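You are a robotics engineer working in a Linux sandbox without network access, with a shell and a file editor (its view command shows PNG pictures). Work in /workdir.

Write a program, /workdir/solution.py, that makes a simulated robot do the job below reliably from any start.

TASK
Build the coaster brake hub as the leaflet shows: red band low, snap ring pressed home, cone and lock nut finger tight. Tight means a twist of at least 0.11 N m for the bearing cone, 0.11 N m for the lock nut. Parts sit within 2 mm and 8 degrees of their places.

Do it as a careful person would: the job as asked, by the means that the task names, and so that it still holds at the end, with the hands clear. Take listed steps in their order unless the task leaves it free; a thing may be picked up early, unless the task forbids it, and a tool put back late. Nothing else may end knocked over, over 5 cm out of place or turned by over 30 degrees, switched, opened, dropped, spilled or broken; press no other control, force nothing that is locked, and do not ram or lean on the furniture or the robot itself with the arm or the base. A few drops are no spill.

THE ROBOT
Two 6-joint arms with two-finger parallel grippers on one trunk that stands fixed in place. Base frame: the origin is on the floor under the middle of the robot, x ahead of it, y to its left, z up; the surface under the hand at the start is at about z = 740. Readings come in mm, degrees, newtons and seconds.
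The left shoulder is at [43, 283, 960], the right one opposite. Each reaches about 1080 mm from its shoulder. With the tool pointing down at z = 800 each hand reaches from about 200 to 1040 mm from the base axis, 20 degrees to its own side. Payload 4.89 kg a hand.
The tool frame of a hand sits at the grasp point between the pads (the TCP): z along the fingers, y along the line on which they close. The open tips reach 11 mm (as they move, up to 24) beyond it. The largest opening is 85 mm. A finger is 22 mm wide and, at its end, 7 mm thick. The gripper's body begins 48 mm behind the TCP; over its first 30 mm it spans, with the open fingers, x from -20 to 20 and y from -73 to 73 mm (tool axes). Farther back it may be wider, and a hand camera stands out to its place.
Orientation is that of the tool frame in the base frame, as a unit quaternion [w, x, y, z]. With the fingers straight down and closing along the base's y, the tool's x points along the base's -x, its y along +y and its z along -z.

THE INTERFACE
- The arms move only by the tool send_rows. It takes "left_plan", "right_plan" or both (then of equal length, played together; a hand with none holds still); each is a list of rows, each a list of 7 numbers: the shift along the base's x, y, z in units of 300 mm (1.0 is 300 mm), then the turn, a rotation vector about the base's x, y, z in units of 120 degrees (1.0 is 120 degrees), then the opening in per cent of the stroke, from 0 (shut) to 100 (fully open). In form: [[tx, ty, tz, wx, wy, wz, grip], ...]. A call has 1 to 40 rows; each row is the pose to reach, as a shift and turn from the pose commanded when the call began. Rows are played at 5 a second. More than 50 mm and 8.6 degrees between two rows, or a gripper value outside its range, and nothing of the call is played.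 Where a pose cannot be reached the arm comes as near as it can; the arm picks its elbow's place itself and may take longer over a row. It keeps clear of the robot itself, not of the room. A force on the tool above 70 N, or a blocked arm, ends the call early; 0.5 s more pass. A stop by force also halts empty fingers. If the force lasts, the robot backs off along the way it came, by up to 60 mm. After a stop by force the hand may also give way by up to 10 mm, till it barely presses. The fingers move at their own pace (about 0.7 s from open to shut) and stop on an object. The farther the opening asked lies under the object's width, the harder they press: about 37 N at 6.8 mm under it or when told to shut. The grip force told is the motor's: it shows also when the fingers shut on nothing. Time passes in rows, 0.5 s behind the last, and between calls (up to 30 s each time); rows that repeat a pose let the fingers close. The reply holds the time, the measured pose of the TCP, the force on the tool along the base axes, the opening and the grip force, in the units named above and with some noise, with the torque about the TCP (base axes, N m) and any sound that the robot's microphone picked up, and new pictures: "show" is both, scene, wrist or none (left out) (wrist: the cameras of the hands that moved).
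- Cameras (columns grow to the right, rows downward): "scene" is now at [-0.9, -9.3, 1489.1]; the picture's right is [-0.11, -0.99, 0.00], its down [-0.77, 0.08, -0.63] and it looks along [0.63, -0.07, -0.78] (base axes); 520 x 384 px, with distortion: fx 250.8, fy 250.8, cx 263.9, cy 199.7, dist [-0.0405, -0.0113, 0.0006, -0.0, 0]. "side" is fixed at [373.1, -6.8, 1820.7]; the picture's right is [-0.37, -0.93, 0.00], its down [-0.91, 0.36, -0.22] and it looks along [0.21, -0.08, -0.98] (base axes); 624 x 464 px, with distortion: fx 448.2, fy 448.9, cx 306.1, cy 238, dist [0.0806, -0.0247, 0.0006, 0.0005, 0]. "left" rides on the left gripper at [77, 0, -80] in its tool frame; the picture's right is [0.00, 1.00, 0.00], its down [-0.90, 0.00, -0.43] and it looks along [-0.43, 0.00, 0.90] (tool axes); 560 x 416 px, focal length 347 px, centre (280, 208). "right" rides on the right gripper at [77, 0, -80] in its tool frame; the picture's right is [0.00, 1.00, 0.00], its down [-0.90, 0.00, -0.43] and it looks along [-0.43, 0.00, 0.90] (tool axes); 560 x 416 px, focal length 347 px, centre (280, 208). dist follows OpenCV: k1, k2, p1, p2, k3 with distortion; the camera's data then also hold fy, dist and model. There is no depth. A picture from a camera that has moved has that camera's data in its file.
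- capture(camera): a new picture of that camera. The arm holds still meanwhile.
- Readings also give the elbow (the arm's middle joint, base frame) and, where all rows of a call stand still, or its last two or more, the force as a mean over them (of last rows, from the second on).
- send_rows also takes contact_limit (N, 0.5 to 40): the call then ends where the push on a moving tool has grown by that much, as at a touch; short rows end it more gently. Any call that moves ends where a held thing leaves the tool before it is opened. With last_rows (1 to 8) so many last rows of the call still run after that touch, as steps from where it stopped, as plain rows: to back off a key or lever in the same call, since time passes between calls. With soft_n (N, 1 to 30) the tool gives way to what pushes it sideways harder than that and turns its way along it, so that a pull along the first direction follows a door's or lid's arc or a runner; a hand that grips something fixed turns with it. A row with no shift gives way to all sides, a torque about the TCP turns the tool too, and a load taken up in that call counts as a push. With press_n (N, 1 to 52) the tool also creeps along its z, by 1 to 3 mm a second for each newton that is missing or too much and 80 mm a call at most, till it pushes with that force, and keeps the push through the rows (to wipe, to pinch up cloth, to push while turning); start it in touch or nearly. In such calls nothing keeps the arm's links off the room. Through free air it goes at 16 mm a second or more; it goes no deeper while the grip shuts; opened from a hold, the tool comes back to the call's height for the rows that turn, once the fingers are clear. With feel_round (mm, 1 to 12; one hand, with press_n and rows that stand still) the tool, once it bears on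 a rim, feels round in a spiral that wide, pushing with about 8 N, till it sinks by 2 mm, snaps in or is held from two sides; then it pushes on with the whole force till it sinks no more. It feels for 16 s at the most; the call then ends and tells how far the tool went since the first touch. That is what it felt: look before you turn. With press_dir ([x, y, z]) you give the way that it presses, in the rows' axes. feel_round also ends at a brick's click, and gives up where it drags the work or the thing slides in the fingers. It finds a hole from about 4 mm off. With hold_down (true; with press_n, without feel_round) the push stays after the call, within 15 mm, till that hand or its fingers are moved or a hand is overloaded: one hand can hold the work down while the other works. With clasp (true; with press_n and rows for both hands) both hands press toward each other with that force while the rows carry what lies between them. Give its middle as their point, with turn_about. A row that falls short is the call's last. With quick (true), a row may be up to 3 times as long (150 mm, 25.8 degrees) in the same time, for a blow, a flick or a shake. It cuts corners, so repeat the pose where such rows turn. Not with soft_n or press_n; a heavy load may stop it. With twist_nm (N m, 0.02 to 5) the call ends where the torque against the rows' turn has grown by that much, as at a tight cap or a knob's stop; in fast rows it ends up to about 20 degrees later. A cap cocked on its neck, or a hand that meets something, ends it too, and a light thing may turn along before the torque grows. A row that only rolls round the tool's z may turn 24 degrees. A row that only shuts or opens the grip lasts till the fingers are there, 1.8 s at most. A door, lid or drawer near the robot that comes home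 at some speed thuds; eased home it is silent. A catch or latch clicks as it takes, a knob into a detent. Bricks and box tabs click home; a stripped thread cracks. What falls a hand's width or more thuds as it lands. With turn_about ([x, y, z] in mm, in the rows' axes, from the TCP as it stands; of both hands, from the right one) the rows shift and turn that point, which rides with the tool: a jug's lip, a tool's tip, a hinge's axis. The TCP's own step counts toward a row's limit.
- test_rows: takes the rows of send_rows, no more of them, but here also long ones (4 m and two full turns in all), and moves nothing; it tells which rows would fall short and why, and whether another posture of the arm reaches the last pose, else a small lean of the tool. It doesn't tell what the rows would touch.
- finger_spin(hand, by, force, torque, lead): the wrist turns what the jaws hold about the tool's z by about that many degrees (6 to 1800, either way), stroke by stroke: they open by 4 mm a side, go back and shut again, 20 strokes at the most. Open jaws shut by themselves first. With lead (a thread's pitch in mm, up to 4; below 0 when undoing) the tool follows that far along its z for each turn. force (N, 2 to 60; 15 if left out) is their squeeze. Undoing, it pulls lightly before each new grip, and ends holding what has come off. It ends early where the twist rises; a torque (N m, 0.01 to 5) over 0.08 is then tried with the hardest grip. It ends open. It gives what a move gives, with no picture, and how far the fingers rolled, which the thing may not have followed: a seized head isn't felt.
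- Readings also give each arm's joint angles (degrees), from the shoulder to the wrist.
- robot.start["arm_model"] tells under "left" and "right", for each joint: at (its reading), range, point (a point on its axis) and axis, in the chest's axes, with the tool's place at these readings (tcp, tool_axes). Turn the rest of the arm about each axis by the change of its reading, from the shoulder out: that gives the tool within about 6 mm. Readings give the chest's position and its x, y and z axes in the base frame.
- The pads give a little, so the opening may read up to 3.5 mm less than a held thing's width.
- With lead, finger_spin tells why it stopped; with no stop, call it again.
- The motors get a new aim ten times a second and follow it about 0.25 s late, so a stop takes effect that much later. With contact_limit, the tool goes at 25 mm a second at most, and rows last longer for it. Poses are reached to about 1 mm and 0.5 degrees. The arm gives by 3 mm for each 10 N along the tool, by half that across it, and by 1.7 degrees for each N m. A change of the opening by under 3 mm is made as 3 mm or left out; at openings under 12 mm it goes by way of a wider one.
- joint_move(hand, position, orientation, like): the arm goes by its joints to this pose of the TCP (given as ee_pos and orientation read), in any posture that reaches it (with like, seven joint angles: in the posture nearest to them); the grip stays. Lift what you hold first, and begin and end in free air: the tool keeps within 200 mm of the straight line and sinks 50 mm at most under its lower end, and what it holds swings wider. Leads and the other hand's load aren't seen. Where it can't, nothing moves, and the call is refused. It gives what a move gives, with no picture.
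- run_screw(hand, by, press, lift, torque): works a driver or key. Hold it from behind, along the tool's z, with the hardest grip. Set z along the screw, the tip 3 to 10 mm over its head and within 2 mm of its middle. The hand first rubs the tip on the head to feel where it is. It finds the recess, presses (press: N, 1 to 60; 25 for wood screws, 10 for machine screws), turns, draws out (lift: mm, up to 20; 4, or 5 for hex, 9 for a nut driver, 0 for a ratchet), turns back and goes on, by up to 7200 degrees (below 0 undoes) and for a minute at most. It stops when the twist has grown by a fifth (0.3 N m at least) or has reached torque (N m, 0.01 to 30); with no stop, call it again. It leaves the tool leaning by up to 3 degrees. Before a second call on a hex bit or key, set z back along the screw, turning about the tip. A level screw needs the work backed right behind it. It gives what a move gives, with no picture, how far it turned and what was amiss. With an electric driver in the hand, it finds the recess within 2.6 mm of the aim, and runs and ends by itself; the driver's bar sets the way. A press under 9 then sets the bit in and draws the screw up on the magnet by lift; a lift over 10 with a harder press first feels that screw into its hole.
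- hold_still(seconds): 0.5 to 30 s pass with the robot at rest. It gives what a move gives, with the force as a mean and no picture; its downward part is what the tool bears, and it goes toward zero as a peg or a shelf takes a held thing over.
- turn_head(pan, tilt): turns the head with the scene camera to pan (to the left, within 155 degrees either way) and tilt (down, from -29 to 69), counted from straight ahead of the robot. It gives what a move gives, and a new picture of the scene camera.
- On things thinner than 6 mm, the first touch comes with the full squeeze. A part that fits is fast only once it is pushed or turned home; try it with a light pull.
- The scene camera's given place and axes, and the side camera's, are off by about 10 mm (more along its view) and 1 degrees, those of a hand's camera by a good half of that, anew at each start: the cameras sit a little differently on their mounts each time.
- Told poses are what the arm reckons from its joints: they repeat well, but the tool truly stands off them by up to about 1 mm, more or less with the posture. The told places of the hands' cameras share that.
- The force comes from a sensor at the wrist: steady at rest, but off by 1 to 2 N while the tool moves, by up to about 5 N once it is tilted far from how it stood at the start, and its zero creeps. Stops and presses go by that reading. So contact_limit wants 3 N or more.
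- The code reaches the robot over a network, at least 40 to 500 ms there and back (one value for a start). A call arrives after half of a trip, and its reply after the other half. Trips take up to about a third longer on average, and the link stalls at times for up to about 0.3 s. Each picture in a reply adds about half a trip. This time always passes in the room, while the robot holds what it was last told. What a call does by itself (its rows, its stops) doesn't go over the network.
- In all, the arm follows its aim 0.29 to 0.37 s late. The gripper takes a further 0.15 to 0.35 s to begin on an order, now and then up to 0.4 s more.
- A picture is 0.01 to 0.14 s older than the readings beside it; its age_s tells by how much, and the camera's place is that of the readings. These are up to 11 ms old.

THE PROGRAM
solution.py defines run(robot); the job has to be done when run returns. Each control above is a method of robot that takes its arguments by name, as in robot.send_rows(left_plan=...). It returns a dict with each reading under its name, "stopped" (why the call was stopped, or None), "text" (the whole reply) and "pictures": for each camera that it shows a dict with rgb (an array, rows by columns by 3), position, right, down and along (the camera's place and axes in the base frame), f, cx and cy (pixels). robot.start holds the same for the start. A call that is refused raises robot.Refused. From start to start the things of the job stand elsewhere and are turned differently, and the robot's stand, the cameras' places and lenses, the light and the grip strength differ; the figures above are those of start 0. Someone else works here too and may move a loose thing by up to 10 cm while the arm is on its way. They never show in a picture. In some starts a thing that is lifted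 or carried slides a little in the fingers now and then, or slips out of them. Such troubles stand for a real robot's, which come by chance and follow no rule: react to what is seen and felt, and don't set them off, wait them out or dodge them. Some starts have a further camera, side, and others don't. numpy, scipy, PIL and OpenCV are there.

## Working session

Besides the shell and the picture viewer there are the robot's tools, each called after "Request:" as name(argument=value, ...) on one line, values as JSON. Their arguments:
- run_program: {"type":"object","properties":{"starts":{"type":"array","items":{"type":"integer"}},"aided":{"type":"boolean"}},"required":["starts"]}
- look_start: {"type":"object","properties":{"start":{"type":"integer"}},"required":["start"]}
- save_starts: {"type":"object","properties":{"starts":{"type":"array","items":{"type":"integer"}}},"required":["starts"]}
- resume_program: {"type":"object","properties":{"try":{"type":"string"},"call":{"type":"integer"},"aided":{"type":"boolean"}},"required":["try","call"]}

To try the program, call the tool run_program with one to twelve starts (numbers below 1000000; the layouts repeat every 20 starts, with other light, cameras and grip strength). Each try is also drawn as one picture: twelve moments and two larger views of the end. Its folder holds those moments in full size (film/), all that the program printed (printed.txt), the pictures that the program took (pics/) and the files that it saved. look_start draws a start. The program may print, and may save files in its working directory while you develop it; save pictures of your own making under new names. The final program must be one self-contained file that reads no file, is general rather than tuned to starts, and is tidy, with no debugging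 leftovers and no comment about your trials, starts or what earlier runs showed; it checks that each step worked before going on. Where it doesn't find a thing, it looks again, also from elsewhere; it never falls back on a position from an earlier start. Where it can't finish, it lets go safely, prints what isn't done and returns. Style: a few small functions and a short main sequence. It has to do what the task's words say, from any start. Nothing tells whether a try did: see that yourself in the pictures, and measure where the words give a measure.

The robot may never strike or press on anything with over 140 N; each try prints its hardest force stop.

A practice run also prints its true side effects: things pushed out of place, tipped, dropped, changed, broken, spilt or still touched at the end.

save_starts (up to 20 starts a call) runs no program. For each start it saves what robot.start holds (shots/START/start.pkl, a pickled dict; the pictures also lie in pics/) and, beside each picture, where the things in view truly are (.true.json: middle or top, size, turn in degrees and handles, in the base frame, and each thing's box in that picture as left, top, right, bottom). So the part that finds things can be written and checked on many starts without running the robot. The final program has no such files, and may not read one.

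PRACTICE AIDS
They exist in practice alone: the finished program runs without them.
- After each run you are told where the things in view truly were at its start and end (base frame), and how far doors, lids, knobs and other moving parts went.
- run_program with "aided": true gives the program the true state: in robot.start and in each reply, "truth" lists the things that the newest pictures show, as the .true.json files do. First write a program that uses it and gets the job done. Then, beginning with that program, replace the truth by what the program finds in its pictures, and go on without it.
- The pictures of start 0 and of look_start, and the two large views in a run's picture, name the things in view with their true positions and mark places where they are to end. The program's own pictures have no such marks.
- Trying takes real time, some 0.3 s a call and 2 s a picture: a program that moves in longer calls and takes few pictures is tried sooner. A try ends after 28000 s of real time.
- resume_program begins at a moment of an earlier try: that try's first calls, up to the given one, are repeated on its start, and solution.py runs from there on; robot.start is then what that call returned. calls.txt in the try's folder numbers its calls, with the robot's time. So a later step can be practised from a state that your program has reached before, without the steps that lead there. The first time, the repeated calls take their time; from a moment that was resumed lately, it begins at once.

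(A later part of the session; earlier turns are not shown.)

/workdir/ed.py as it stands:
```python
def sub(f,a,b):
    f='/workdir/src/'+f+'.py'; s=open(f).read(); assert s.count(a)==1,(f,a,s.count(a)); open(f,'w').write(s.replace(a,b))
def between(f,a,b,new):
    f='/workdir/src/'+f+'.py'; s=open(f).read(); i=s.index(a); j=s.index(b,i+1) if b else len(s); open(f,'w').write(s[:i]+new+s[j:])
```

```bash
cd /workdir && cat src/h_job.py; cat build.py dev.py tr.sh
```

```text
# ---------------------------------------------------------------- building

def over_axle(bench, arm, goal, outward=0.0):
    """Carries the part over the axle and measures it. Returns the tool pose that has it upright at the goal."""
    arm.travel(shifted(goal @ inv(arm.held.T), (AXLE_TOP + 12 - goal[2, 3]) * Z + outward * goal[:3, 0]), bench.bodies())
    bench.see_held(arm)
    tool = goal @ inv(arm.held.T)
    if arm.room([shifted(tool, 1.5 * Z)], bench.bodies(), arm.width)[0] < 0:
        raise Failed("the %s has slid too far in the fingers" % arm.held.kind)
    return tool


def sink_in(arm, tool, height):
    """Lowers the held part to a height, feeling for the way in wherever it is held up."""
    for spin in (0, 3.5, -3.5, 0):
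        if arm.sink(height) < 3:
            return
        arm.wiggle(turn(spin * Z, (tool @ arm.held.T)[:3, 3]) @ tool)
    if arm.sink(height) > 3:
        raise Failed("the %s does not go down" % arm.held.kind)


def slide_on(bench, arm, step, goal):
    """For a part that the fingers follow down the axle; it is lined up again where its tight fit begins."""
    tool = over_axle(bench, arm, goal)
    arm.go(shifted(tool, (AXLE_TOP + 4 - goal[2, 3]) * Z), 10)
    for height in (step.mouth, -1) if step.mouth else (-1,):
        arm.settle(tool)
        sink_in(arm, tool, tool[2, 3] + height)


def drop_in(bench, arm, step, goal):
    """For a ring that the fingers cannot follow to its seat: it is let go just inside the fit."""
    tool = over_axle(bench, arm, goal)
    arm.go(shifted(tool, (AXLE_TOP + 4 - goal[2, 3]) * Z), 10)
    sink_in(arm, tool, tool[2, 3] + step.mouth)
    arm.settle(tool)
    if arm.sink(tool[2, 3] - 0.7, 0.7, 4) > 1.1:
        arm.wiggle(tool)


def lay_on(bench, arm, step, goal):
    """A shoe goes down beside the brake cone, then in against it."""
    outward = goal[:3, 0]
    tool = over_axle(bench, arm, goal, 6)
    arm.go(shifted(tool, 6 * outward + 25 * Z), 20)
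    arm.go(shifted(tool, 2 * outward + 14 * Z), 4)
    arm.settle(shifted(tool, 2 * outward))
    arm.sink(tool[2, 3] + 2)
    arm.line(shifted(arm.aim, -4 * outward), 0.7, contact_limit=4)
    note('   in', bool(arm.reply['stopped']), (arm.T - tool)[:3, 3], arm.force)  #dev
    if abs(arm.sink(tool[2, 3] - 2, 0.7, 5) - 2) > 2:
        raise Failed("the %s does not sit down" % step.kind)


def close_shoes(bench):
    """Pinches the two shoes together so that the shell can pass over them."""
    middle = bench.fixture.T @ pose((0, 0, 60))
    poses = np.array([middle @ hand_pose((0, 0, 0), yaw, pitch) @ pose((-4 * np.sign(pitch), 0, 5 - tip_reach(33)))
                      for pitch in (28, -28, 40, -40) for yaw in (0, 180, 15, 195, -15, 165)])
    order = np.arange(len(poses))
    merits = [rate(arm, poses, bench.bodies(), 38, 3) - order // 12 - (order % 6 > 1) / 2 for arm in bench.arms]
    arm, tool = bench.arms[np.max(merits, 1).argmax()], poses[np.max(merits, 0).argmax()]
    note('  pinch', arm.side, np.max(merits), np.max(merits, 0).argmax())  #dev
    bench.park(but=arm)
    arm.grip(46)
    arm.travel(shifted(tool, 30 * Z), bench.bodies())
    arm.sink(tool[2, 3])
    arm.settle(tool)
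    arm.grip(31)
    note('  pinched', arm.width, arm.force)  #dev
    arm.grip(46)
    arm.rise(40)


def find_notches(bench):
    """Measures how the driver is turned, which the sprocket's tabs have to match."""
    driver = next(part for part in bench.built if part.kind == "driver")
    views = bench.look(bench.nearer_arm(driver.middle), driver.middle + 20 * Z, 3, 150, (-20, -5, 10))
    seen = Body(driver.kind, driver.T)
    fit_spin(seen, views, bench.bodies(but=driver), range(0, 120, 8))
    driver.T = driver.T @ turn(heading((inv(driver.T) @ seen.T)[:3, 0]) * Z)


def astride(bench, arm, part, height, width):
    """Brings the finger tips, pointing straight down, over the part. Returns the tool pose that has them at a height of it."""
    easy = -20 * arm.sign
    tool = hand_pose(part.T[:3, 3] + (height + tip_reach(width)) * Z, easy + wrap(heading(-arm.aim[:3, 0]) - easy, 60))
    if np.linalg.norm((arm.aim - tool)[:2, 3]) > 20:
        arm.travel(shifted(tool, (AXLE_TOP + 40 - tool[2, 3]) * Z), bench.bodies())
    arm.go(shifted(tool, max(arm.aim[2, 3] - tool[2, 3], 3) * Z), 10)
    return tool


def touch_top(bench, arm, part, width):
    """Sets the finger tips on top of the part. Returns the tool pose that they have there if the part is on its seat."""
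    tool = astride(bench, arm, part, part.shape.high[2], width)
    arm.sink(tool[2, 3] + 10)
    arm.grip(width)
    arm.settle(tool)
    arm.sink(tool[2, 3] - 2.5, 0.45, 4)
    note('   top %.1f' % (arm.T - tool)[2, 3])  #dev
    return tool


def tamp(bench, arm, part, width=None, slack=1.3):
    """Feels whether a ring lies as low as it should, and coaxes it down with the finger tips if not. Returns as touch_top."""
    tool = touch_top(bench, arm, part, width or 1.28 * part.shape.high[0])
    for _ in range(3):
        if arm.T[2, 3] > tool[2, 3] + slack and arm.wiggle(tool):
            arm.sink(tool[2, 3] - 2.5, 0.45, 4)
    if not -1.3 < arm.T[2, 3] - tool[2, 3] <= slack:
        raise Failed("the %s does not lie on its seat" % part.kind)
    return tool


def press_home(bench, arm, part):
    """Presses the snap ring down with the finger tips until it snaps."""
    tool = tamp(bench, arm, part, 36.5, 2.8)
    for force in (15, 30, 42, 52):
        arm.play([arm.aim] * 10, press_n=force)
        note('   press', force, (arm.T - tool)[:3, 3], arm.force, arm.width, 'heard' in arm.reply['text'])  #dev
        if "snap" in arm.reply["text"] or "click" in arm.reply["text"]:
            return
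    arm.rise(20, 5)
    if (touch_top(bench, arm, part, 36.5) - arm.T)[2, 3] < -0.6:
        raise Failed("the snap ring does not snap")


def tighten(bench, arm, part):
    """Turns the part down its thread until two tries in a row meet the torque, and feels that it has reached its seat."""
    width, tight = GRIPS[part.kind][0][0], 0
    arm.grip(width + 12)
    for _ in range(8):
        tool = astride(bench, arm, part, 3.2, width)
        if arm.sink(tool[2, 3], 2) > 2:
            raise Failed("the fingers meet something beside the %s" % part.kind)
        arm.settle(tool)
        reply = arm.spin(by=900, force=15, torque=0.2, lead=1.0)
        note('   spin', (arm.T - tool)[:3, 3], arm.width, reply['stopped'], [l for l in reply['text'].split('\n') if 'rolled' in l or 'heard' in l])  #dev
        if arm.width < width + 3:
            raise Failed("the %s is not between the fingers" % part.kind)
        tight = tight + 1 if "torque asked" in str(reply["stopped"]) else 0
        if tight == 2:
            arm.rise(16, 4)
            if abs((touch_top(bench, arm, part, 14) - arm.T)[2, 3]) < 1.2:
                return
            break
    raise Failed("the %s does not get tight on its seat" % part.kind)


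class Step:
    """A part and the height of its seat over the table; how it is put on, how far above the seat it is let go, and how far
    above that its tight fit begins; what has to be done first, and what then."""

    def __init__(self, kind, height, put=slide_on, above=0.0, mouth=0, first=None, then=None):
        self.kind, self.height, self.put, self.above, self.mouth, self.first, self.then = kind, height, put, above, mouth, first, then


STEPS = [
    Step("large dust cover", 34, mouth=13),
    Step("large ball ring", 38, mouth=9),
    Step("clutch spring", 56),
    Step("brake shoe", 45, lay_on),
    Step("brake shoe", 45, lay_on),
    Step("clutch cone", 67, mouth=7),
    Step("hub shell", 38.5, mouth=33, first=close_shoes),
    Step("large ball ring", 104, drop_in, 2.5, 5, then=tamp),
    Step("driver", 83.5),
    Step("small dust cover", 113, mouth=13),
    Step("hub sprocket", 116.3, mouth=10, first=find_notches),
    Step("snap ring", 119.5, drop_in, 2.3, 5, then=press_home),
    Step("small ball ring", 120.7, drop_in, 2.7, 4, then=tamp),
    Step("bearing cone", 126.5, above=5.5, then=tighten),
    Step("lock nut", 137.7, above=7.3, then=tighten),
]


def seats(bench, step):
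    """The poses in which the part may end."""
    frame, yaws = bench.fixture.T, range(0, 360, 15)
    if step.kind == "brake shoe":
        taken = [part.T[:3, 0] @ frame[:3, 1] for part in bench.built if part.kind == step.kind]
        yaws = [yaw for yaw in (90, -90) if all(yaw * side < 0 for side in taken)]
    if step.kind == "hub sprocket":
        driver = next(part for part in bench.built if part.kind == "driver")
        yaws = heading((inv(frame) @ driver.T)[:3, 0]) + np.array([0, 120, 240])
    return [frame @ pose(step.height * Z) @ turn(yaw * Z) for yaw in yaws]


def find_on_axle(bench, views, part):
    """Looks for the part on its seat and on the axle above it. Returns it as seen, or None."""
    others, trials = bench.bodies(but=part), []
    for lift, spin in itertools.product(np.arange(0, AXLE_TOP - part.T[2, 3], 4), PHASES.get(part.kind, [0])):
        if lift > 10 and max(trials[:3], key=lambda trial: trial[0])[0] > 0.45:
            break
        seen, free = Body(part.kind, shifted(part.T, lift * Z) @ turn(spin * Z)), 2 if lift else 0.7
        trials.append((fit(seen, views, freedom([1.5, 1.5, free], [2 * free, 2 * free, 4]), others) - 0.08 * bool(lift), seen))
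    share, seen = max(trials, key=lambda trial: trial[0])
    note('  seated %.2f' % share, np.array([t[0] for t in trials[:5]]), seen.middle - part.middle, rotvec(seen.T @ inv(part.T)), true_state(bench, part))  #dev
    alike = [body for body in others if METALS.get(body.kind) == METALS.get(part.kind)]
    note('    through %.2f' % shining_through(seen, views, others), np.array(evidence(seen, views, alike)))  #dev
    return seen if share - shining_through(seen, views, others) / 2 > 0.15 and not missing(seen, views, alike) else None


def near_seat(seen, seat, above=0.0):
    off = (seen.T - seat)[:3, 3]
    return np.hypot(*off[:2]) < 3 and -3 < off[2] < above + 3 and angle(seen.T[:3, 2], Z) < 7


def check_seated(bench, arm, part):
    """Looks whether the part is on its seat; in doubt, the other arm looks too."""
    bench.built.append(part)
    try:
        for arm in (arm, bench.arms[arm is bench.arms[0]]):
            seen = find_on_axle(bench, bench.look(arm, part.middle, 2, 160, (-5, 10, 25)), part)
            if seen and near_seat(seen, part.T):
                return
    finally:
        bench.built.pop()
    raise Failed("the %s is not on its seat" % part.kind)


def put_on(bench, step):
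    """Puts the step's part on the axle, unless it is there already. Returns the arm to go on with, and the seat."""
    for part in filter(bench.on_axle, bench.loose):
        seat = min(seats(bench, step), key=lambda seat: np.linalg.norm(seat - part.T))
        if part.kind == step.kind and near_seat(part, seat, step.above * (step.then is tighten)):
            bench.loose.remove(part)
            arm = bench.nearer_arm(part.middle)
            bench.park(but=arm)
            return arm, seat
    if step.first and not any(map(bench.on_axle, bench.loose)):
        step.first(bench)
    goals = [shifted(seat, step.above * Z) for seat in seats(bench, step)]
    way = bench.fetch(step.kind, goals)
    step.put(bench, way.arm, step, way.goal)
    bench.let_go(way.arm)
    return way.arm, shifted(way.goal, -step.above * Z)


def install(bench, step):
    """One try at a step. Its end is felt with the finger tips where they go on working, and looked at elsewhere."""
    arm, seat = put_on(bench, step)
    part = Body(step.kind, seat)
    if step.then:
        step.then(bench, arm, part)
        arm.rise(8, 5)
        arm.grip(arm.width + 8)
        arm.rise(40)
    else:
        check_seated(bench, arm, part)
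    bench.built.append(part)


def free_hands(bench):
    """Puts down what a hand still holds, and lifts the hands."""
    for arm in bench.arms:
        arm.play([arm.aim] * 3)
        if arm.holds():
            bench.put_aside(arm)
        arm.held = None
        if arm.aim[2, 3] < 1000:
            arm.grip(arm.width + 6)
            arm.rise(45, 6)


def recover(bench, step, height):
    """Frees the hands and finds everything anew, also a part that has stayed on the axle."""
    free_hands(bench)
    bench.loose = [part for part in bench.loose if not bench.on_axle(part)]
    column = Body("column", bench.fixture.T, Shape((step.height, AXLE_TOP - TABLE + 10, SHAPES[step.kind].high[0]), spacing=8))
    bench.furniture.append(column)
    try:
        bench.take_stock(bench.overview(bench.arms[0], height) + bench.overview(bench.arms[1], height))
        if step.kind not in bench.lacking():
            return
        views = bench.look(bench.nearer_arm(column.middle), column.middle, 3, 190, (-5, 10, 25))
    finally:
        bench.furniture.pop()
    for seat in seats(bench, step)[:2 if step.kind == "brake shoe" else 1]:
        seen = step.kind in bench.lacking() and find_on_axle(bench, views, Body(step.kind, seat))
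        if seen:
            if seen.kind == "hub sprocket":
                fit_spin(seen, views, bench.bodies(), SPINS[seen.kind])
            bench.loose.append(seen)


def complete(bench, step):
    """Tries a step until it has worked. Returns whether it has."""
    for attempt in range(7):
        try:
            if attempt:
                recover(bench, step, 1045 if attempt % 2 else 980)
            dump(bench, '%02d' % len(bench.built)); note('STEP', len(bench.built), step.kind, 't=%.0f' % max(a.reply['time_s'] for a in bench.arms))  #dev
            install(bench, step)
            return True
        except Failed as trouble:
            print("Trouble with the %s: %s." % (step.kind, trouble))
            note("TROUBLE", trouble)  #dev
    return False


def run(robot):
    robot = Rec(robot)  #dev
    bench = Bench(robot)
    bench.survey()
    finish(bench)


def finish(bench):
    while len(bench.built) < len(STEPS) and complete(bench, STEPS[len(bench.built)]):
        pass
    free_hands(bench)
    bench.park()
"""python3 build.py -> final (lines ending in #dev dropped); build.py dev [extra.py] -> with logging"""
import sys,glob
src=''.join(open(f).read() for f in sorted(glob.glob('/workdir/src/*.py'))).rstrip()+'\n'
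open('/workdir/core.py','w').write(src+open('/workdir/dev.py').read())
if len(sys.argv)>1: src+=open('/workdir/dev.py').read()+''.join(open(f).read() for f in sys.argv[2:])
else: src=''.join(l for l in src.splitlines(True) if not l.rstrip().endswith('#dev'))
open('/workdir/solution.py','w').write(src)
compile(src,'solution.py','exec')

# ---------------------------------------------------------------- dev only
import pickle, time, os, sys
np.set_printoptions(precision=2, suppress=True, linewidth=160)
REC = []
def note(*a): print(*(['[%d]' % REC[0].n] if REC else []), *a, flush=True, file=REC[0].notes if REC else None)
class Rec:
    def __init__(s, robot):
        s.robot, s.start, s.Refused, s.n, s.last = robot, robot.start, robot.Refused, 0, robot.start
        s.log = open('log.txt', 'w'); s.notes = open('notes.txt', 'w'); s.t0 = time.time(); REC.append(s)
    def __getattr__(s, name):
        def call(**kw):
            r = getattr(s.robot, name)(**kw); s.n += 1
            side = kw.get('hand') or kw.get('camera') or ('left' if 'left_plan' in kw else 'right')
            if 'left_ee_pos' in r: s.last = r
            a = {k: (len(v) if k.endswith('_plan') else v) for k, v in kw.items()}
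            extra = [l for l in r['text'].split('\n') if not l.startswith(('left_', 'right_', 'chest', 'head', 'time_s', 'left joints', 'right joints'))]
            print(s.n, '%.0f' % (time.time() - s.t0), r.get('time_s'), name, a, *[r.get(side + k) for k in ('_ee_pos', '_width', '_contact_force', '_moment')], ' | '.join(extra)[:600], file=s.log, flush=True)
            if name == 'capture':
                s.__dict__['truth'] = r.get('truth')
                pic = dict(r['pictures'][kw['camera']]); pic.update(side=side, width=s.last.get(side + '_width'), truth=r.get('truth'), n=s.n)
                pic['rgb'] = cv2.imencode('.png', pic['rgb'][..., ::-1])[1]
                os.makedirs('pk', exist_ok=True); pickle.dump(pic, open('pk/%04d.pkl' % s.n, 'wb'))
            return r
        return call
def true_state(bench, part):
    ts = bench.arms[0].robot.robot.capture(camera='scene').get('truth') if bench.arms[0].robot.start.get('truth') else None
    if ts is not None: bench.arms[0].robot.n += 1
    return [(t['centre'], t['yaw'], t['tilt'], t['foot_top_z']) for t in ts or [] if t['name'] == part.kind and np.linalg.norm(t['centre'] - part.middle) < 60]
def dump(bench, tag):
    d = dict(bench.__dict__); os.makedirs('st', exist_ok=True)
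    d['arms'] = [{k: v for k, v in a.__dict__.items() if k not in ('robot', 'reply', 'held')} for a in bench.arms]
    for k in ('furniture', 'loose', 'built'): d[k] = [(b.kind, b.T) for b in d[k]]
    d['fixture'] = bench.fixture.T
    pickle.dump(d, open('st/%s_%04d.pkl' % (tag, REC[0].n), 'wb'))
def restore(bench, f):
    d = pickle.load(open(f, 'rb'))
    for a, x in zip(bench.arms, d.pop('arms')): a.__dict__.update(x)
    for k in ('furniture', 'loose', 'built'): d[k] = [Body(*b) for b in d[k]]
    d['fixture'] = next(b for b in d['furniture'] if b.kind == 'fixture')
    bench.__dict__.update(d)
def true_held(arm, view, part):
    return [(np.array(t['centre']) - part.middle, t['tilt']) for t in getattr(arm.robot, 'truth', None) or [] if t['name'] == part.kind and np.linalg.norm(t['centre'] - part.middle) < 30]
# tr.sh RUN [before] [which trouble no]
grep -v '  seat \|wiggle' runs/$1/notes.txt | grep -B${2:-12} -m${3:-1} TROUBLE | tail -n $((${2:-12}+1)) | cut -c1-${4:-150}
```

```bash
cd /workdir && python3 build.py dev && rm -rf src_026 && cp -r src src_026
```

```text
(no output)
```

Request:
run_program(starts=[1,2,4,6,9,10,13,19], aided=true)

```text
start 1: the program crashed; ended at 180 s after 77 calls; force stops 0; side effects: coaster cover big is still touched; picture: runs/027_start1/film.png
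truly, at the start (base frame, mm): large dust cover middle [546.0, 148.0, 764.0], turned -74.0 degrees; large ball ring middle [522.0, 234.0, 765.0], turned -74.0 degrees; clutch spring middle [744.0, -403.0, 747.0], turned -145.0 degrees; brake shoe middle [713.0, -446.0, 753.0], turned 63.0 degrees; brake shoe middle [876.0, -127.0, 753.0], turned 98.0 degrees; clutch cone middle [619.0, -103.0, 758.0], turned 143.0 degrees; hub shell middle [608.0, -404.0, 775.0], turned -106.0 degrees; large ball ring middle [686.0, 276.0, 765.0], turned -74.0 degrees; driver middle [684.0, 33.0, 756.0], turned 95.0 degrees; small dust cover middle [585.0, 341.0, 763.0], turned -74.0 degrees; hub sprocket middle [638.0, 174.0, 765.0], turned -74.0 degrees; small ball ring middle [608.0, 259.0, 764.0], turned -74.0 degrees; snap ring middle [498.0, 316.0, 764.0], turned -74.0 degrees; bearing cone middle [772.0, -58.0, 745.0], turned -69.0 degrees; lock nut middle [664.0, -328.0, 762.0], turned -88.0 degrees; ring board middle [602.0, 255.0, 753.0], turned -74.0 degrees
truly, at the end (base frame, mm): large dust cover middle [650.0, -60.0, 910.0], turned -136.0 degrees; large ball ring middle [522.0, 234.0, 765.0], turned -74.0 degrees; clutch spring middle [744.0, -403.0, 747.0], turned -145.0 degrees; brake shoe middle [713.0, -446.0, 753.0], turned 63.0 degrees; brake shoe middle [876.0, -127.0, 753.0], turned 98.0 degrees; clutch cone middle [619.0, -103.0, 758.0], turned 143.0 degrees; hub shell middle [608.0, -404.0, 775.0], turned -106.0 degrees; large ball ring middle [686.0, 276.0, 765.0], turned -74.0 degrees; driver middle [684.0, 33.0, 756.0], turned 95.0 degrees; small dust cover middle [585.0, 341.0, 763.0], turned -74.0 degrees; hub sprocket middle [638.0, 174.0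, 765.0], turned -74.0 degrees; small ball ring middle [608.0, 259.0, 764.0], turned -74.0 degrees; snap ring middle [498.0, 316.0, 764.0], turned -74.0 degrees; bearing cone middle [772.0, -58.0, 745.0], turned -69.0 degrees; lock nut middle [664.0, -328.0, 762.0], turned -88.0 degrees; hub parts board middle [749.0, -259.0, 754.0], turned -88.0 degrees
Traceback (most recent call last):
  File "solution.py", line 1592, in run
    finish(bench)
    ~~~~~~^^^^^^^
  File "solution.py", line 1596, in finish
    while len(bench.built) < len(STEPS) and complete(bench, STEPS[len(bench.built)]):
                                            ~~~~~~~~^^^^^^^^^^^^^^^^^^^^^^^^^^^^^^^^
  File "solution.py", line 1580, in complete
    install(bench, step)
    ~~~~~~~^^^^^^^^^^^^^
  File "solution.py", line 1528, in install
    arm, seat = put_on(bench, step)
                ~~~~~~^^^^^^^^^^^^^
  File "solution.py", line 1521, in put_on
    step.put(bench, way.arm, step, way.goal)
    ~~~~~~~~^^^^^^^^^^^^^^^^^^^^^^^^^^^^^^^^
  File "solution.py", line 1309, in slide_on
    tool = over_axle(bench, arm, goal)
  File "solution.py", line 1290, in over_axle
    bench.see_held(arm)
    ~~~~~~~~~~~~~~^^^^^
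  File "solution.py", line 1237, in see_held
    note('  in hand %.2f (slid %.2f)' % (first, alt), (best.T - start)[:3, 3] @ axes, rotvec(best.T @ inv(start)) @ axes, 'width', arm.width, 'SLID' * (alt > first + 0.17), true_held(arm, view, best))  #dev
                                                                                                                                              ~~~~~~~^~~~~~~~~~~~~~~~~~~~~~
TypeError: can't multiply sequence by non-int of type 'numpy.bool'

start 2: the program crashed; ended at 173 s after 77 calls; force stops 0; side effects: coaster cover big is still touched; picture: runs/027_start2/film.png
truly, at the start (base frame, mm): large dust cover middle [641.0, 157.0, 764.0], turned -74.0 degrees; large ball ring middle [617.0, 244.0, 765.0], turned -74.0 degrees; clutch spring middle [853.0, -370.0, 748.0], turned 177.0 degrees; brake shoe middle [631.0, -355.0, 753.0], turned 34.0 degrees; brake shoe middle [665.0, -238.0, 753.0], turned -39.0 degrees; clutch cone middle [610.0, -12.0, 752.0], turned -93.0 degrees; hub shell middle [756.0, 21.0, 778.0], turned -125.0 degrees; large ball ring middle [782.0, 285.0, 765.0], turned -74.0 degrees; driver middle [847.0, 61.0, 760.0], turned -126.0 degrees; small dust cover middle [681.0, 350.0, 763.0], turned -74.0 degrees; hub sprocket middle [733.0, 183.0, 765.0], turned -74.0 degrees; small ball ring middle [704.0, 268.0, 764.0], turned -74.0 degrees; snap ring middle [594.0, 326.0, 764.0], turned -74.0 degrees; bearing cone middle [851.0, -239.0, 757.0], turned -146.0 degrees; lock nut middle [717.0, -314.0, 762.0], turned -91.0 degrees; ring board middle [697.0, 264.0, 753.0], turned -74.0 degrees
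truly, at the end (base frame, mm): large dust cover middle [701.0, -9.0, 909.0], turned -150.0 degrees; large ball ring middle [617.0, 244.0, 765.0], turned -74.0 degrees; clutch spring middle [853.0, -370.0, 748.0], turned 177.0 degrees; brake shoe middle [631.0, -355.0, 753.0], turned 34.0 degrees; brake shoe middle [665.0, -238.0, 753.0], turned -39.0 degrees; clutch cone middle [610.0, -12.0, 752.0], turned -93.0 degrees; hub shell middle [756.0, 21.0, 778.0], turned -125.0 degrees; large ball ring middle [782.0, 285.0, 765.0], turned -74.0 degrees; driver middle [847.0, 61.0, 760.0], turned -126.0 degrees; small dust cover middle [681.0, 350.0, 763.0], turned -74.0 degrees; hub sprocket middle [733.0, 183.0, 765.0], turned -74.0 degrees; small ball ring middle [704.0, 268.0, 764.0], turned -74.0 degrees; snap ring middle [594.0, 326.0, 764.0], turned -74.0 degrees; bearing cone middle [851.0, -239.0, 757.0], turned -146.0 degrees; lock nut middle [717.0, -314.0, 762.0], turned -91.0 degrees; hub parts board middle [805.0, -251.0, 754.0], turned -91.0 degrees
Traceback (most recent call last):
  File "solution.py", line 1592, in run
    finish(bench)
    ~~~~~~^^^^^^^
  File "solution.py", line 1596, in finish
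    while len(bench.built) < len(STEPS) and complete(bench, STEPS[len(bench.built)]):
                                            ~~~~~~~~^^^^^^^^^^^^^^^^^^^^^^^^^^^^^^^^
  File "solution.py", line 1580, in complete
    install(bench, step)
    ~~~~~~~^^^^^^^^^^^^^
  File "solution.py", line 1528, in install
    arm, seat = put_on(bench, step)
                ~~~~~~^^^^^^^^^^^^^
  File "solution.py", line 1521, in put_on
    step.put(bench, way.arm, step, way.goal)
    ~~~~~~~~^^^^^^^^^^^^^^^^^^^^^^^^^^^^^^^^
  File "solution.py", line 1309, in slide_on
    tool = over_axle(bench, arm, goal)
  File "solution.py", line 1290, in over_axle
    bench.see_held(arm)
    ~~~~~~~~~~~~~~^^^^^
  File "solution.py", line 1237, in see_held
    note('  in hand %.2f (slid %.2f)' % (first, alt), (best.T - start)[:3, 3] @ axes, rotvec(best.T @ inv(start)) @ axes, 'width', arm.width, 'SLID' * (alt > first + 0.17), true_held(arm, view, best))  #dev
                                                                                                                                              ~~~~~~~^~~~~~~~~~~~~~~~~~~~~~
TypeError: can't multiply sequence by non-int of type 'numpy.bool'

start 4: the program crashed; ended at 171 s after 77 calls; force stops 0; side effects: coaster cover big is still touched; picture: runs/027_start4/film.png
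truly, at the start (base frame, mm): large dust cover middle [601.0, 174.0, 764.0], turned -64.0 degrees; large ball ring middle [562.0, 255.0, 765.0], turned -64.0 degrees; clutch spring middle [611.0, -343.0, 748.0], turned 0.0 degrees; brake shoe middle [441.0, -204.0, 753.0], turned -85.0 degrees; brake shoe middle [650.0, -166.0, 765.0], turned 69.0 degrees; clutch cone middle [610.0, -46.0, 755.0], turned -95.0 degrees; hub shell middle [738.0, -188.0, 776.0], turned -35.0 degrees; large ball ring middle [717.0, 325.0, 765.0], turned -64.0 degrees; driver middle [451.0, -85.0, 760.0], turned 74.0 degrees; small dust cover middle [605.0, 371.0, 763.0], turned -64.0 degrees; hub sprocket middle [687.0, 216.0, 765.0], turned -64.0 degrees; small ball ring middle [643.0, 294.0, 764.0], turned -64.0 degrees; snap ring middle [524.0, 331.0, 764.0], turned -64.0 degrees; bearing cone middle [580.0, -437.0, 745.0], turned 93.0 degrees; lock nut middle [504.0, -278.0, 762.0], turned -89.0 degrees; hub parts board middle [590.0, -212.0, 754.0], turned -89.0 degrees
truly, at the end (base frame, mm): large dust cover middle [552.0, -12.0, 909.0], turned -119.0 degrees; large ball ring middle [562.0, 255.0, 765.0], turned -64.0 degrees; clutch spring middle [611.0, -343.0, 748.0], turned 0.0 degrees; brake shoe middle [441.0, -204.0, 753.0], turned -85.0 degrees; brake shoe middle [650.0, -166.0, 765.0], turned 69.0 degrees; clutch cone middle [610.0, -46.0, 755.0], turned -95.0 degrees; hub shell middle [738.0, -188.0, 776.0], turned -35.0 degrees; large ball ring middle [717.0, 325.0, 765.0], turned -64.0 degrees; driver middle [451.0, -85.0, 760.0], turned 74.0 degrees; small dust cover middle [605.0, 371.0, 763.0], turned -64.0 degrees; hub sprocket middle [687.0, 216.0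, 765.0], turned -64.0 degrees; small ball ring middle [643.0, 294.0, 764.0], turned -64.0 degrees; snap ring middle [524.0, 331.0, 764.0], turned -64.0 degrees; bearing cone middle [580.0, -437.0, 745.0], turned 93.0 degrees; lock nut middle [504.0, -278.0, 762.0], turned -89.0 degrees; hub parts board middle [590.0, -212.0, 754.0], turned -89.0 degrees
Traceback (most recent call last):
  File "solution.py", line 1592, in run
    finish(bench)
    ~~~~~~^^^^^^^
  File "solution.py", line 1596, in finish
    while len(bench.built) < len(STEPS) and complete(bench, STEPS[len(bench.built)]):
                                            ~~~~~~~~^^^^^^^^^^^^^^^^^^^^^^^^^^^^^^^^
  File "solution.py", line 1580, in complete
    install(bench, step)
    ~~~~~~~^^^^^^^^^^^^^
  File "solution.py", line 1528, in install
    arm, seat = put_on(bench, step)
                ~~~~~~^^^^^^^^^^^^^
  File "solution.py", line 1521, in put_on
    step.put(bench, way.arm, step, way.goal)
    ~~~~~~~~^^^^^^^^^^^^^^^^^^^^^^^^^^^^^^^^
  File "solution.py", line 1309, in slide_on
    tool = over_axle(bench, arm, goal)
  File "solution.py", line 1290, in over_axle
    bench.see_held(arm)
    ~~~~~~~~~~~~~~^^^^^
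  File "solution.py", line 1237, in see_held
    note('  in hand %.2f (slid %.2f)' % (first, alt), (best.T - start)[:3, 3] @ axes, rotvec(best.T @ inv(start)) @ axes, 'width', arm.width, 'SLID' * (alt > first + 0.17), true_held(arm, view, best))  #dev
                                                                                                                                              ~~~~~~~^~~~~~~~~~~~~~~~~~~~~~
TypeError: can't multiply sequence by non-int of type 'numpy.bool'

start 6: the program crashed; ended at 175 s after 77 calls; force stops 0; side effects: coaster cover big is still touched; picture: runs/027_start6/film.png
truly, at the start (base frame, mm): large dust cover middle [506.0, 296.0, 764.0], turned -119.0 degrees; large ball ring middle [550.0, 374.0, 765.0], turned -119.0 degrees; clutch spring middle [852.0, -305.0, 747.0], turned -75.0 degrees; brake shoe middle [699.0, 52.0, 747.0], turned -95.0 degrees; brake shoe middle [727.0, -343.0, 747.0], turned -6.0 degrees; clutch cone middle [809.0, -91.0, 755.0], turned -147.0 degrees; hub shell middle [830.0, -239.0, 780.0], turned 33.0 degrees; large ball ring middle [696.0, 287.0, 765.0], turned -119.0 degrees; driver middle [780.0, 78.0, 760.0], turned -176.0 degrees; small dust cover middle [670.0, 405.0, 763.0], turned -119.0 degrees; hub sprocket middle [589.0, 250.0, 765.0], turned -119.0 degrees; small ball ring middle [629.0, 331.0, 764.0], turned -119.0 degrees; snap ring middle [592.0, 449.0, 764.0], turned -119.0 degrees; bearing cone middle [818.0, 24.0, 745.0], turned 7.0 degrees; lock nut middle [591.0, -278.0, 762.0], turned -90.0 degrees; ring board middle [621.0, 332.0, 753.0], turned -119.0 degrees
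truly, at the end (base frame, mm): large dust cover middle [650.0, 41.0, 909.0], turned 164.0 degrees; large ball ring middle [550.0, 374.0, 765.0], turned -119.0 degrees; clutch spring middle [852.0, -305.0, 747.0], turned -75.0 degrees; brake shoe middle [699.0, 52.0, 747.0], turned -95.0 degrees; brake shoe middle [727.0, -343.0, 747.0], turned -6.0 degrees; clutch cone middle [809.0, -91.0, 755.0], turned -147.0 degrees; hub shell middle [830.0, -239.0, 780.0], turned 33.0 degrees; large ball ring middle [696.0, 287.0, 765.0], turned -119.0 degrees; driver middle [780.0, 78.0, 760.0], turned -176.0 degrees; small dust cover middle [670.0, 405.0, 763.0], turned -119.0 degrees; hub sprocket middle [589.0, 250.0, 765.0], turned -119.0 degrees; small ball ring middle [629.0, 331.0, 764.0], turned -119.0 degrees; snap ring middle [592.0, 449.0, 764.0], turned -119.0 degrees; bearing cone middle [818.0, 24.0, 745.0], turned 7.0 degrees; lock nut middle [591.0, -278.0, 762.0], turned -90.0 degrees; hub parts board middle [679.0, -213.0, 754.0], turned -90.0 degrees
Traceback (most recent call last):
  File "solution.py", line 1592, in run
    finish(bench)
    ~~~~~~^^^^^^^
  File "solution.py", line 1596, in finish
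    while len(bench.built) < len(STEPS) and complete(bench, STEPS[len(bench.built)]):
                                            ~~~~~~~~^^^^^^^^^^^^^^^^^^^^^^^^^^^^^^^^
  File "solution.py", line 1580, in complete
    install(bench, step)
    ~~~~~~~^^^^^^^^^^^^^
  File "solution.py", line 1528, in install
    arm, seat = put_on(bench, step)
                ~~~~~~^^^^^^^^^^^^^
  File "solution.py", line 1521, in put_on
    step.put(bench, way.arm, step, way.goal)
    ~~~~~~~~^^^^^^^^^^^^^^^^^^^^^^^^^^^^^^^^
  File "solution.py", line 1309, in slide_on
    tool = over_axle(bench, arm, goal)
  File "solution.py", line 1290, in over_axle
    bench.see_held(arm)
    ~~~~~~~~~~~~~~^^^^^
  File "solution.py", line 1237, in see_held
    note('  in hand %.2f (slid %.2f)' % (first, alt), (best.T - start)[:3, 3] @ axes, rotvec(best.T @ inv(start)) @ axes, 'width', arm.width, 'SLID' * (alt > first + 0.17), true_held(arm, view, best))  #dev
                                                                                                                                              ~~~~~~~^~~~~~~~~~~~~~~~~~~~~~
TypeError: can't multiply sequence by non-int of type 'numpy.bool'

start 9: the program crashed; ended at 195 s after 77 calls; force stops 0; side effects: coaster cover big is still touched; picture: runs/027_start9/film.png
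truly, at the start (base frame, mm): large dust cover middle [630.0, 177.0, 764.0], turned -92.0 degrees; large ball ring middle [633.0, 267.0, 765.0], turned -92.0 degrees; clutch spring middle [582.0, 36.0, 747.0], turned -152.0 degrees; brake shoe middle [831.0, 89.0, 753.0], turned 161.0 degrees; brake shoe middle [566.0, -107.0, 753.0], turned -122.0 degrees; clutch cone middle [847.0, -20.0, 752.0], turned 2.0 degrees; hub shell middle [696.0, -376.0, 769.0], turned 178.0 degrees; large ball ring middle [803.0, 257.0, 765.0], turned -92.0 degrees; driver middle [887.0, -176.0, 772.0], turned 80.0 degrees; small dust cover middle [725.0, 349.0, 763.0], turned -92.0 degrees; hub sprocket middle [725.0, 174.0, 765.0], turned -92.0 degrees; small ball ring middle [723.0, 264.0, 764.0], turned -92.0 degrees; snap ring middle [635.0, 352.0, 764.0], turned -92.0 degrees; bearing cone middle [558.0, -198.0, 745.0], turned 55.0 degrees; lock nut middle [667.0, -235.0, 762.0], turned -99.0 degrees; ring board middle [715.0, 262.0, 753.0], turned -92.0 degrees
truly, at the end (base frame, mm): large dust cover middle [650.0, 41.0, 909.0], turned -151.0 degrees; large ball ring middle [633.0, 267.0, 765.0], turned -92.0 degrees; clutch spring middle [582.0, 36.0, 747.0], turned -152.0 degrees; brake shoe middle [831.0, 89.0, 753.0], turned 161.0 degrees; brake shoe middle [566.0, -107.0, 753.0], turned -122.0 degrees; clutch cone middle [847.0, -20.0, 752.0], turned 2.0 degrees; hub shell middle [696.0, -376.0, 769.0], turned 178.0 degrees; large ball ring middle [803.0, 257.0, 765.0], turned -92.0 degrees; driver middle [887.0, -176.0, 772.0], turned 80.0 degrees; small dust cover middle [725.0, 349.0, 763.0], turned -92.0 degrees; hub sprocket middle [725.0, 174.0, 765.0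], turned -92.0 degrees; small ball ring middle [723.0, 264.0, 764.0], turned -92.0 degrees; snap ring middle [635.0, 352.0, 764.0], turned -92.0 degrees; bearing cone middle [558.0, -198.0, 745.0], turned 55.0 degrees; lock nut middle [667.0, -235.0, 762.0], turned -99.0 degrees; ring board middle [715.0, 262.0, 753.0], turned -92.0 degrees
Traceback (most recent call last):
  File "solution.py", line 1592, in run
    finish(bench)
    ~~~~~~^^^^^^^
  File "solution.py", line 1596, in finish
    while len(bench.built) < len(STEPS) and complete(bench, STEPS[len(bench.built)]):
                                            ~~~~~~~~^^^^^^^^^^^^^^^^^^^^^^^^^^^^^^^^
  File "solution.py", line 1580, in complete
    install(bench, step)
    ~~~~~~~^^^^^^^^^^^^^
  File "solution.py", line 1528, in install
    arm, seat = put_on(bench, step)
                ~~~~~~^^^^^^^^^^^^^
  File "solution.py", line 1521, in put_on
    step.put(bench, way.arm, step, way.goal)
    ~~~~~~~~^^^^^^^^^^^^^^^^^^^^^^^^^^^^^^^^
  File "solution.py", line 1309, in slide_on
    tool = over_axle(bench, arm, goal)
  File "solution.py", line 1290, in over_axle
    bench.see_held(arm)
    ~~~~~~~~~~~~~~^^^^^
  File "solution.py", line 1237, in see_held
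    note('  in hand %.2f (slid %.2f)' % (first, alt), (best.T - start)[:3, 3] @ axes, rotvec(best.T @ inv(start)) @ axes, 'width', arm.width, 'SLID' * (alt > first + 0.17), true_held(arm, view, best))  #dev
                                                                                                                                              ~~~~~~~^~~~~~~~~~~~~~~~~~~~~~
TypeError: can't multiply sequence by non-int of type 'numpy.bool'

start 10: the program crashed; ended at 175 s after 77 calls; force stops 0; side effects: coaster cover big is still touched; picture: runs/027_start10/film.png
truly, at the start (base frame, mm): large dust cover middle [609.0, 228.0, 764.0], turned -66.0 degrees; large ball ring middle [572.0, 311.0, 765.0], turned -66.0 degrees; clutch spring middle [517.0, 53.0, 747.0], turned 31.0 degrees; brake shoe middle [549.0, -43.0, 753.0], turned 139.0 degrees; brake shoe middle [489.0, -102.0, 747.0], turned -7.0 degrees; clutch cone middle [749.0, 32.0, 752.0], turned 68.0 degrees; hub shell middle [656.0, 25.0, 778.0], turned 47.0 degrees; large ball ring middle [730.0, 375.0, 765.0], turned -66.0 degrees; driver middle [689.0, -306.0, 760.0], turned 110.0 degrees; small dust cover middle [620.0, 425.0, 763.0], turned -66.0 degrees; hub sprocket middle [696.0, 267.0, 765.0], turned -66.0 degrees; small ball ring middle [655.0, 347.0, 764.0], turned -66.0 degrees; snap ring middle [538.0, 389.0, 764.0], turned -66.0 degrees; bearing cone middle [550.0, -197.0, 757.0], turned -18.0 degrees; lock nut middle [496.0, -315.0, 762.0], turned -71.0 degrees; ring board middle [649.0, 342.0, 753.0], turned -66.0 degrees
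truly, at the end (base frame, mm): large dust cover middle [600.0, 41.0, 909.0], turned 45.0 degrees; large ball ring middle [572.0, 311.0, 765.0], turned -66.0 degrees; clutch spring middle [517.0, 53.0, 747.0], turned 31.0 degrees; brake shoe middle [549.0, -43.0, 753.0], turned 139.0 degrees; brake shoe middle [489.0, -102.0, 747.0], turned -7.0 degrees; clutch cone middle [749.0, 32.0, 752.0], turned 68.0 degrees; hub shell middle [656.0, 25.0, 778.0], turned 47.0 degrees; large ball ring middle [730.0, 375.0, 765.0], turned -66.0 degrees; driver middle [689.0, -306.0, 760.0], turned 110.0 degrees; small dust cover middle [620.0, 425.0, 763.0], turned -66.0 degrees; hub sprocket middle [696.0, 267.0, 765.0], turned -66.0 degrees; small ball ring middle [655.0, 347.0, 764.0], turned -66.0 degrees; snap ring middle [538.0, 389.0, 764.0], turned -66.0 degrees; bearing cone middle [550.0, -197.0, 757.0], turned -18.0 degrees; lock nut middle [496.0, -315.0, 762.0], turned -71.0 degrees; hub parts board middle [558.0, -225.0, 754.0], turned -71.0 degrees
Traceback (most recent call last):
  File "solution.py", line 1592, in run
    finish(bench)
    ~~~~~~^^^^^^^
  File "solution.py", line 1596, in finish
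    while len(bench.built) < len(STEPS) and complete(bench, STEPS[len(bench.built)]):
                                            ~~~~~~~~^^^^^^^^^^^^^^^^^^^^^^^^^^^^^^^^
  File "solution.py", line 1580, in complete
    install(bench, step)
    ~~~~~~~^^^^^^^^^^^^^
  File "solution.py", line 1528, in install
    arm, seat = put_on(bench, step)
                ~~~~~~^^^^^^^^^^^^^
  File "solution.py", line 1521, in put_on
    step.put(bench, way.arm, step, way.goal)
    ~~~~~~~~^^^^^^^^^^^^^^^^^^^^^^^^^^^^^^^^
  File "solution.py", line 1309, in slide_on
    tool = over_axle(bench, arm, goal)
  File "solution.py", line 1290, in over_axle
    bench.see_held(arm)
    ~~~~~~~~~~~~~~^^^^^
  File "solution.py", line 1237, in see_held
    note('  in hand %.2f (slid %.2f)' % (first, alt), (best.T - start)[:3, 3] @ axes, rotvec(best.T @ inv(start)) @ axes, 'width', arm.width, 'SLID' * (alt > first + 0.17), true_held(arm, view, best))  #dev
                                                                                                                                              ~~~~~~~^~~~~~~~~~~~~~~~~~~~~~
TypeError: can't multiply sequence by non-int of type 'numpy.bool'

start 13: the program crashed; ended at 175 s after 77 calls; force stops 0; side effects: coaster cover big is still touched; picture: runs/027_start13/film.png
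truly, at the start (base frame, mm): large dust cover middle [570.0, 109.0, 764.0], turned -80.0 degrees; large ball ring middle [555.0, 198.0, 765.0], turned -80.0 degrees; clutch spring middle [432.0, 95.0, 747.0], turned 43.0 degrees; brake shoe middle [536.0, -104.0, 759.0], turned -10.0 degrees; brake shoe middle [478.0, -361.0, 747.0], turned -78.0 degrees; clutch cone middle [748.0, -127.0, 752.0], turned -164.0 degrees; hub shell middle [636.0, -347.0, 787.0], turned -38.0 degrees; large ball ring middle [723.0, 221.0, 765.0], turned -80.0 degrees; driver middle [440.0, -233.0, 760.0], turned -60.0 degrees; small dust cover middle [629.0, 297.0, 763.0], turned -80.0 degrees; hub sprocket middle [663.0, 125.0, 765.0], turned -80.0 degrees; small ball ring middle [643.0, 213.0, 764.0], turned -80.0 degrees; snap ring middle [540.0, 281.0, 764.0], turned -80.0 degrees; bearing cone middle [779.0, -328.0, 745.0], turned 172.0 degrees; lock nut middle [540.0, -387.0, 762.0], turned -88.0 degrees; hub parts board middle [625.0, -319.0, 754.0], turned -88.0 degrees
truly, at the end (base frame, mm): large dust cover middle [550.0, -61.0, 909.0], turned -120.0 degrees; large ball ring middle [555.0, 198.0, 765.0], turned -80.0 degrees; clutch spring middle [432.0, 95.0, 747.0], turned 43.0 degrees; brake shoe middle [536.0, -104.0, 759.0], turned -10.0 degrees; brake shoe middle [478.0, -361.0, 747.0], turned -78.0 degrees; clutch cone middle [748.0, -127.0, 752.0], turned -164.0 degrees; hub shell middle [636.0, -347.0, 787.0], turned -38.0 degrees; large ball ring middle [723.0, 221.0, 765.0], turned -80.0 degrees; driver middle [440.0, -233.0, 760.0], turned -60.0 degrees; small dust cover middle [629.0, 297.0, 763.0], turned -80.0 degrees; hub sprocket middle [663.0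, 125.0, 765.0], turned -80.0 degrees; small ball ring middle [643.0, 213.0, 764.0], turned -80.0 degrees; snap ring middle [540.0, 281.0, 764.0], turned -80.0 degrees; bearing cone middle [779.0, -328.0, 745.0], turned 172.0 degrees; lock nut middle [540.0, -387.0, 762.0], turned -88.0 degrees; hub parts board middle [625.0, -319.0, 754.0], turned -88.0 degrees
Traceback (most recent call last):
  File "solution.py", line 1592, in run
    finish(bench)
    ~~~~~~^^^^^^^
  File "solution.py", line 1596, in finish
    while len(bench.built) < len(STEPS) and complete(bench, STEPS[len(bench.built)]):
                                            ~~~~~~~~^^^^^^^^^^^^^^^^^^^^^^^^^^^^^^^^
  File "solution.py", line 1580, in complete
    install(bench, step)
    ~~~~~~~^^^^^^^^^^^^^
  File "solution.py", line 1528, in install
    arm, seat = put_on(bench, step)
                ~~~~~~^^^^^^^^^^^^^
  File "solution.py", line 1521, in put_on
    step.put(bench, way.arm, step, way.goal)
    ~~~~~~~~^^^^^^^^^^^^^^^^^^^^^^^^^^^^^^^^
  File "solution.py", line 1309, in slide_on
    tool = over_axle(bench, arm, goal)
  File "solution.py", line 1290, in over_axle
    bench.see_held(arm)
    ~~~~~~~~~~~~~~^^^^^
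  File "solution.py", line 1237, in see_held
    note('  in hand %.2f (slid %.2f)' % (first, alt), (best.T - start)[:3, 3] @ axes, rotvec(best.T @ inv(start)) @ axes, 'width', arm.width, 'SLID' * (alt > first + 0.17), true_held(arm, view, best))  #dev
                                                                                                                                              ~~~~~~~^~~~~~~~~~~~~~~~~~~~~~
TypeError: can't multiply sequence by non-int of type 'numpy.bool'

start 19: the program crashed; ended at 186 s after 78 calls; force stops 0; side effects: coaster cover big is still touched; picture: runs/027_start19/film.png
truly, at the start (base frame, mm): large dust cover middle [511.0, 100.0, 764.0], turned -87.0 degrees; large ball ring middle [507.0, 190.0, 765.0], turned -87.0 degrees; clutch spring middle [801.0, -9.0, 747.0], turned 136.0 degrees; brake shoe middle [541.0, -415.0, 765.0], turned -88.0 degrees; brake shoe middle [549.0, -163.0, 747.0], turned 179.0 degrees; clutch cone middle [698.0, -56.0, 752.0], turned 148.0 degrees; hub shell middle [339.0, -322.0, 769.0], turned -78.0 degrees; large ball ring middle [677.0, 193.0, 765.0], turned -87.0 degrees; driver middle [829.0, -85.0, 760.0], turned -21.0 degrees; small dust cover middle [593.0, 279.0, 763.0], turned -87.0 degrees; hub sprocket middle [606.0, 104.0, 765.0], turned -87.0 degrees; small ball ring middle [597.0, 194.0, 764.0], turned -87.0 degrees; snap ring middle [503.0, 275.0, 764.0], turned -87.0 degrees; bearing cone middle [727.0, -182.0, 745.0], turned 100.0 degrees; lock nut middle [500.0, -444.0, 762.0], turned -75.0 degrees; hub parts board middle [568.0, -359.0, 754.0], turned -75.0 degrees
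truly, at the end (base frame, mm): large dust cover middle [601.0, -111.0, 909.0], turned -60.0 degrees; large ball ring middle [507.0, 190.0, 765.0], turned -87.0 degrees; clutch spring middle [801.0, -9.0, 747.0], turned 136.0 degrees; brake shoe middle [541.0, -415.0, 765.0], turned -88.0 degrees; brake shoe middle [549.0, -163.0, 747.0], turned 179.0 degrees; clutch cone middle [698.0, -56.0, 752.0], turned 148.0 degrees; hub shell middle [339.0, -322.0, 769.0], turned -78.0 degrees; large ball ring middle [677.0, 193.0, 765.0], turned -87.0 degrees; driver middle [829.0, -85.0, 760.0], turned -21.0 degrees; small dust cover middle [593.0, 279.0, 763.0], turned -87.0 degrees; hub sprocket middle [606.0, 104.0, 765.0], turned -87.0 degrees; small ball ring middle [597.0, 194.0, 764.0], turned -87.0 degrees; snap ring middle [503.0, 275.0, 764.0], turned -87.0 degrees; bearing cone middle [727.0, -182.0, 745.0], turned 100.0 degrees; lock nut middle [500.0, -444.0, 762.0], turned -75.0 degrees; hub parts board middle [568.0, -359.0, 754.0], turned -75.0 degrees
Traceback (most recent call last):
  File "solution.py", line 1592, in run
    finish(bench)
    ~~~~~~^^^^^^^
  File "solution.py", line 1596, in finish
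    while len(bench.built) < len(STEPS) and complete(bench, STEPS[len(bench.built)]):
                                            ~~~~~~~~^^^^^^^^^^^^^^^^^^^^^^^^^^^^^^^^
  File "solution.py", line 1580, in complete
    install(bench, step)
    ~~~~~~~^^^^^^^^^^^^^
  File "solution.py", line 1528, in install
    arm, seat = put_on(bench, step)
                ~~~~~~^^^^^^^^^^^^^
  File "solution.py", line 1521, in put_on
    step.put(bench, way.arm, step, way.goal)
    ~~~~~~~~^^^^^^^^^^^^^^^^^^^^^^^^^^^^^^^^
  File "solution.py", line 1309, in slide_on
    tool = over_axle(bench, arm, goal)
  File "solution.py", line 1290, in over_axle
    bench.see_held(arm)
    ~~~~~~~~~~~~~~^^^^^
  File "solution.py", line 1237, in see_held
    note('  in hand %.2f (slid %.2f)' % (first, alt), (best.T - start)[:3, 3] @ axes, rotvec(best.T @ inv(start)) @ axes, 'width', arm.width, 'SLID' * (alt > first + 0.17), true_held(arm, view, best))  #dev
                                                                                                                                              ~~~~~~~^~~~~~~~~~~~~~~~~~~~~~
TypeError: can't multiply sequence by non-int of type 'numpy.bool'
```

```bash
cd /workdir && python3 - <<'E'
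from ed import *
sub('g_bench',"'SLID' * (alt > first + 0.17)","'SLID' * int(alt > first + 0.17)")
E
python3 build.py dev; python3 -m pyflakes solution.py 2>&1 | head
```

```text
python3.13: No module named pyflakes
```

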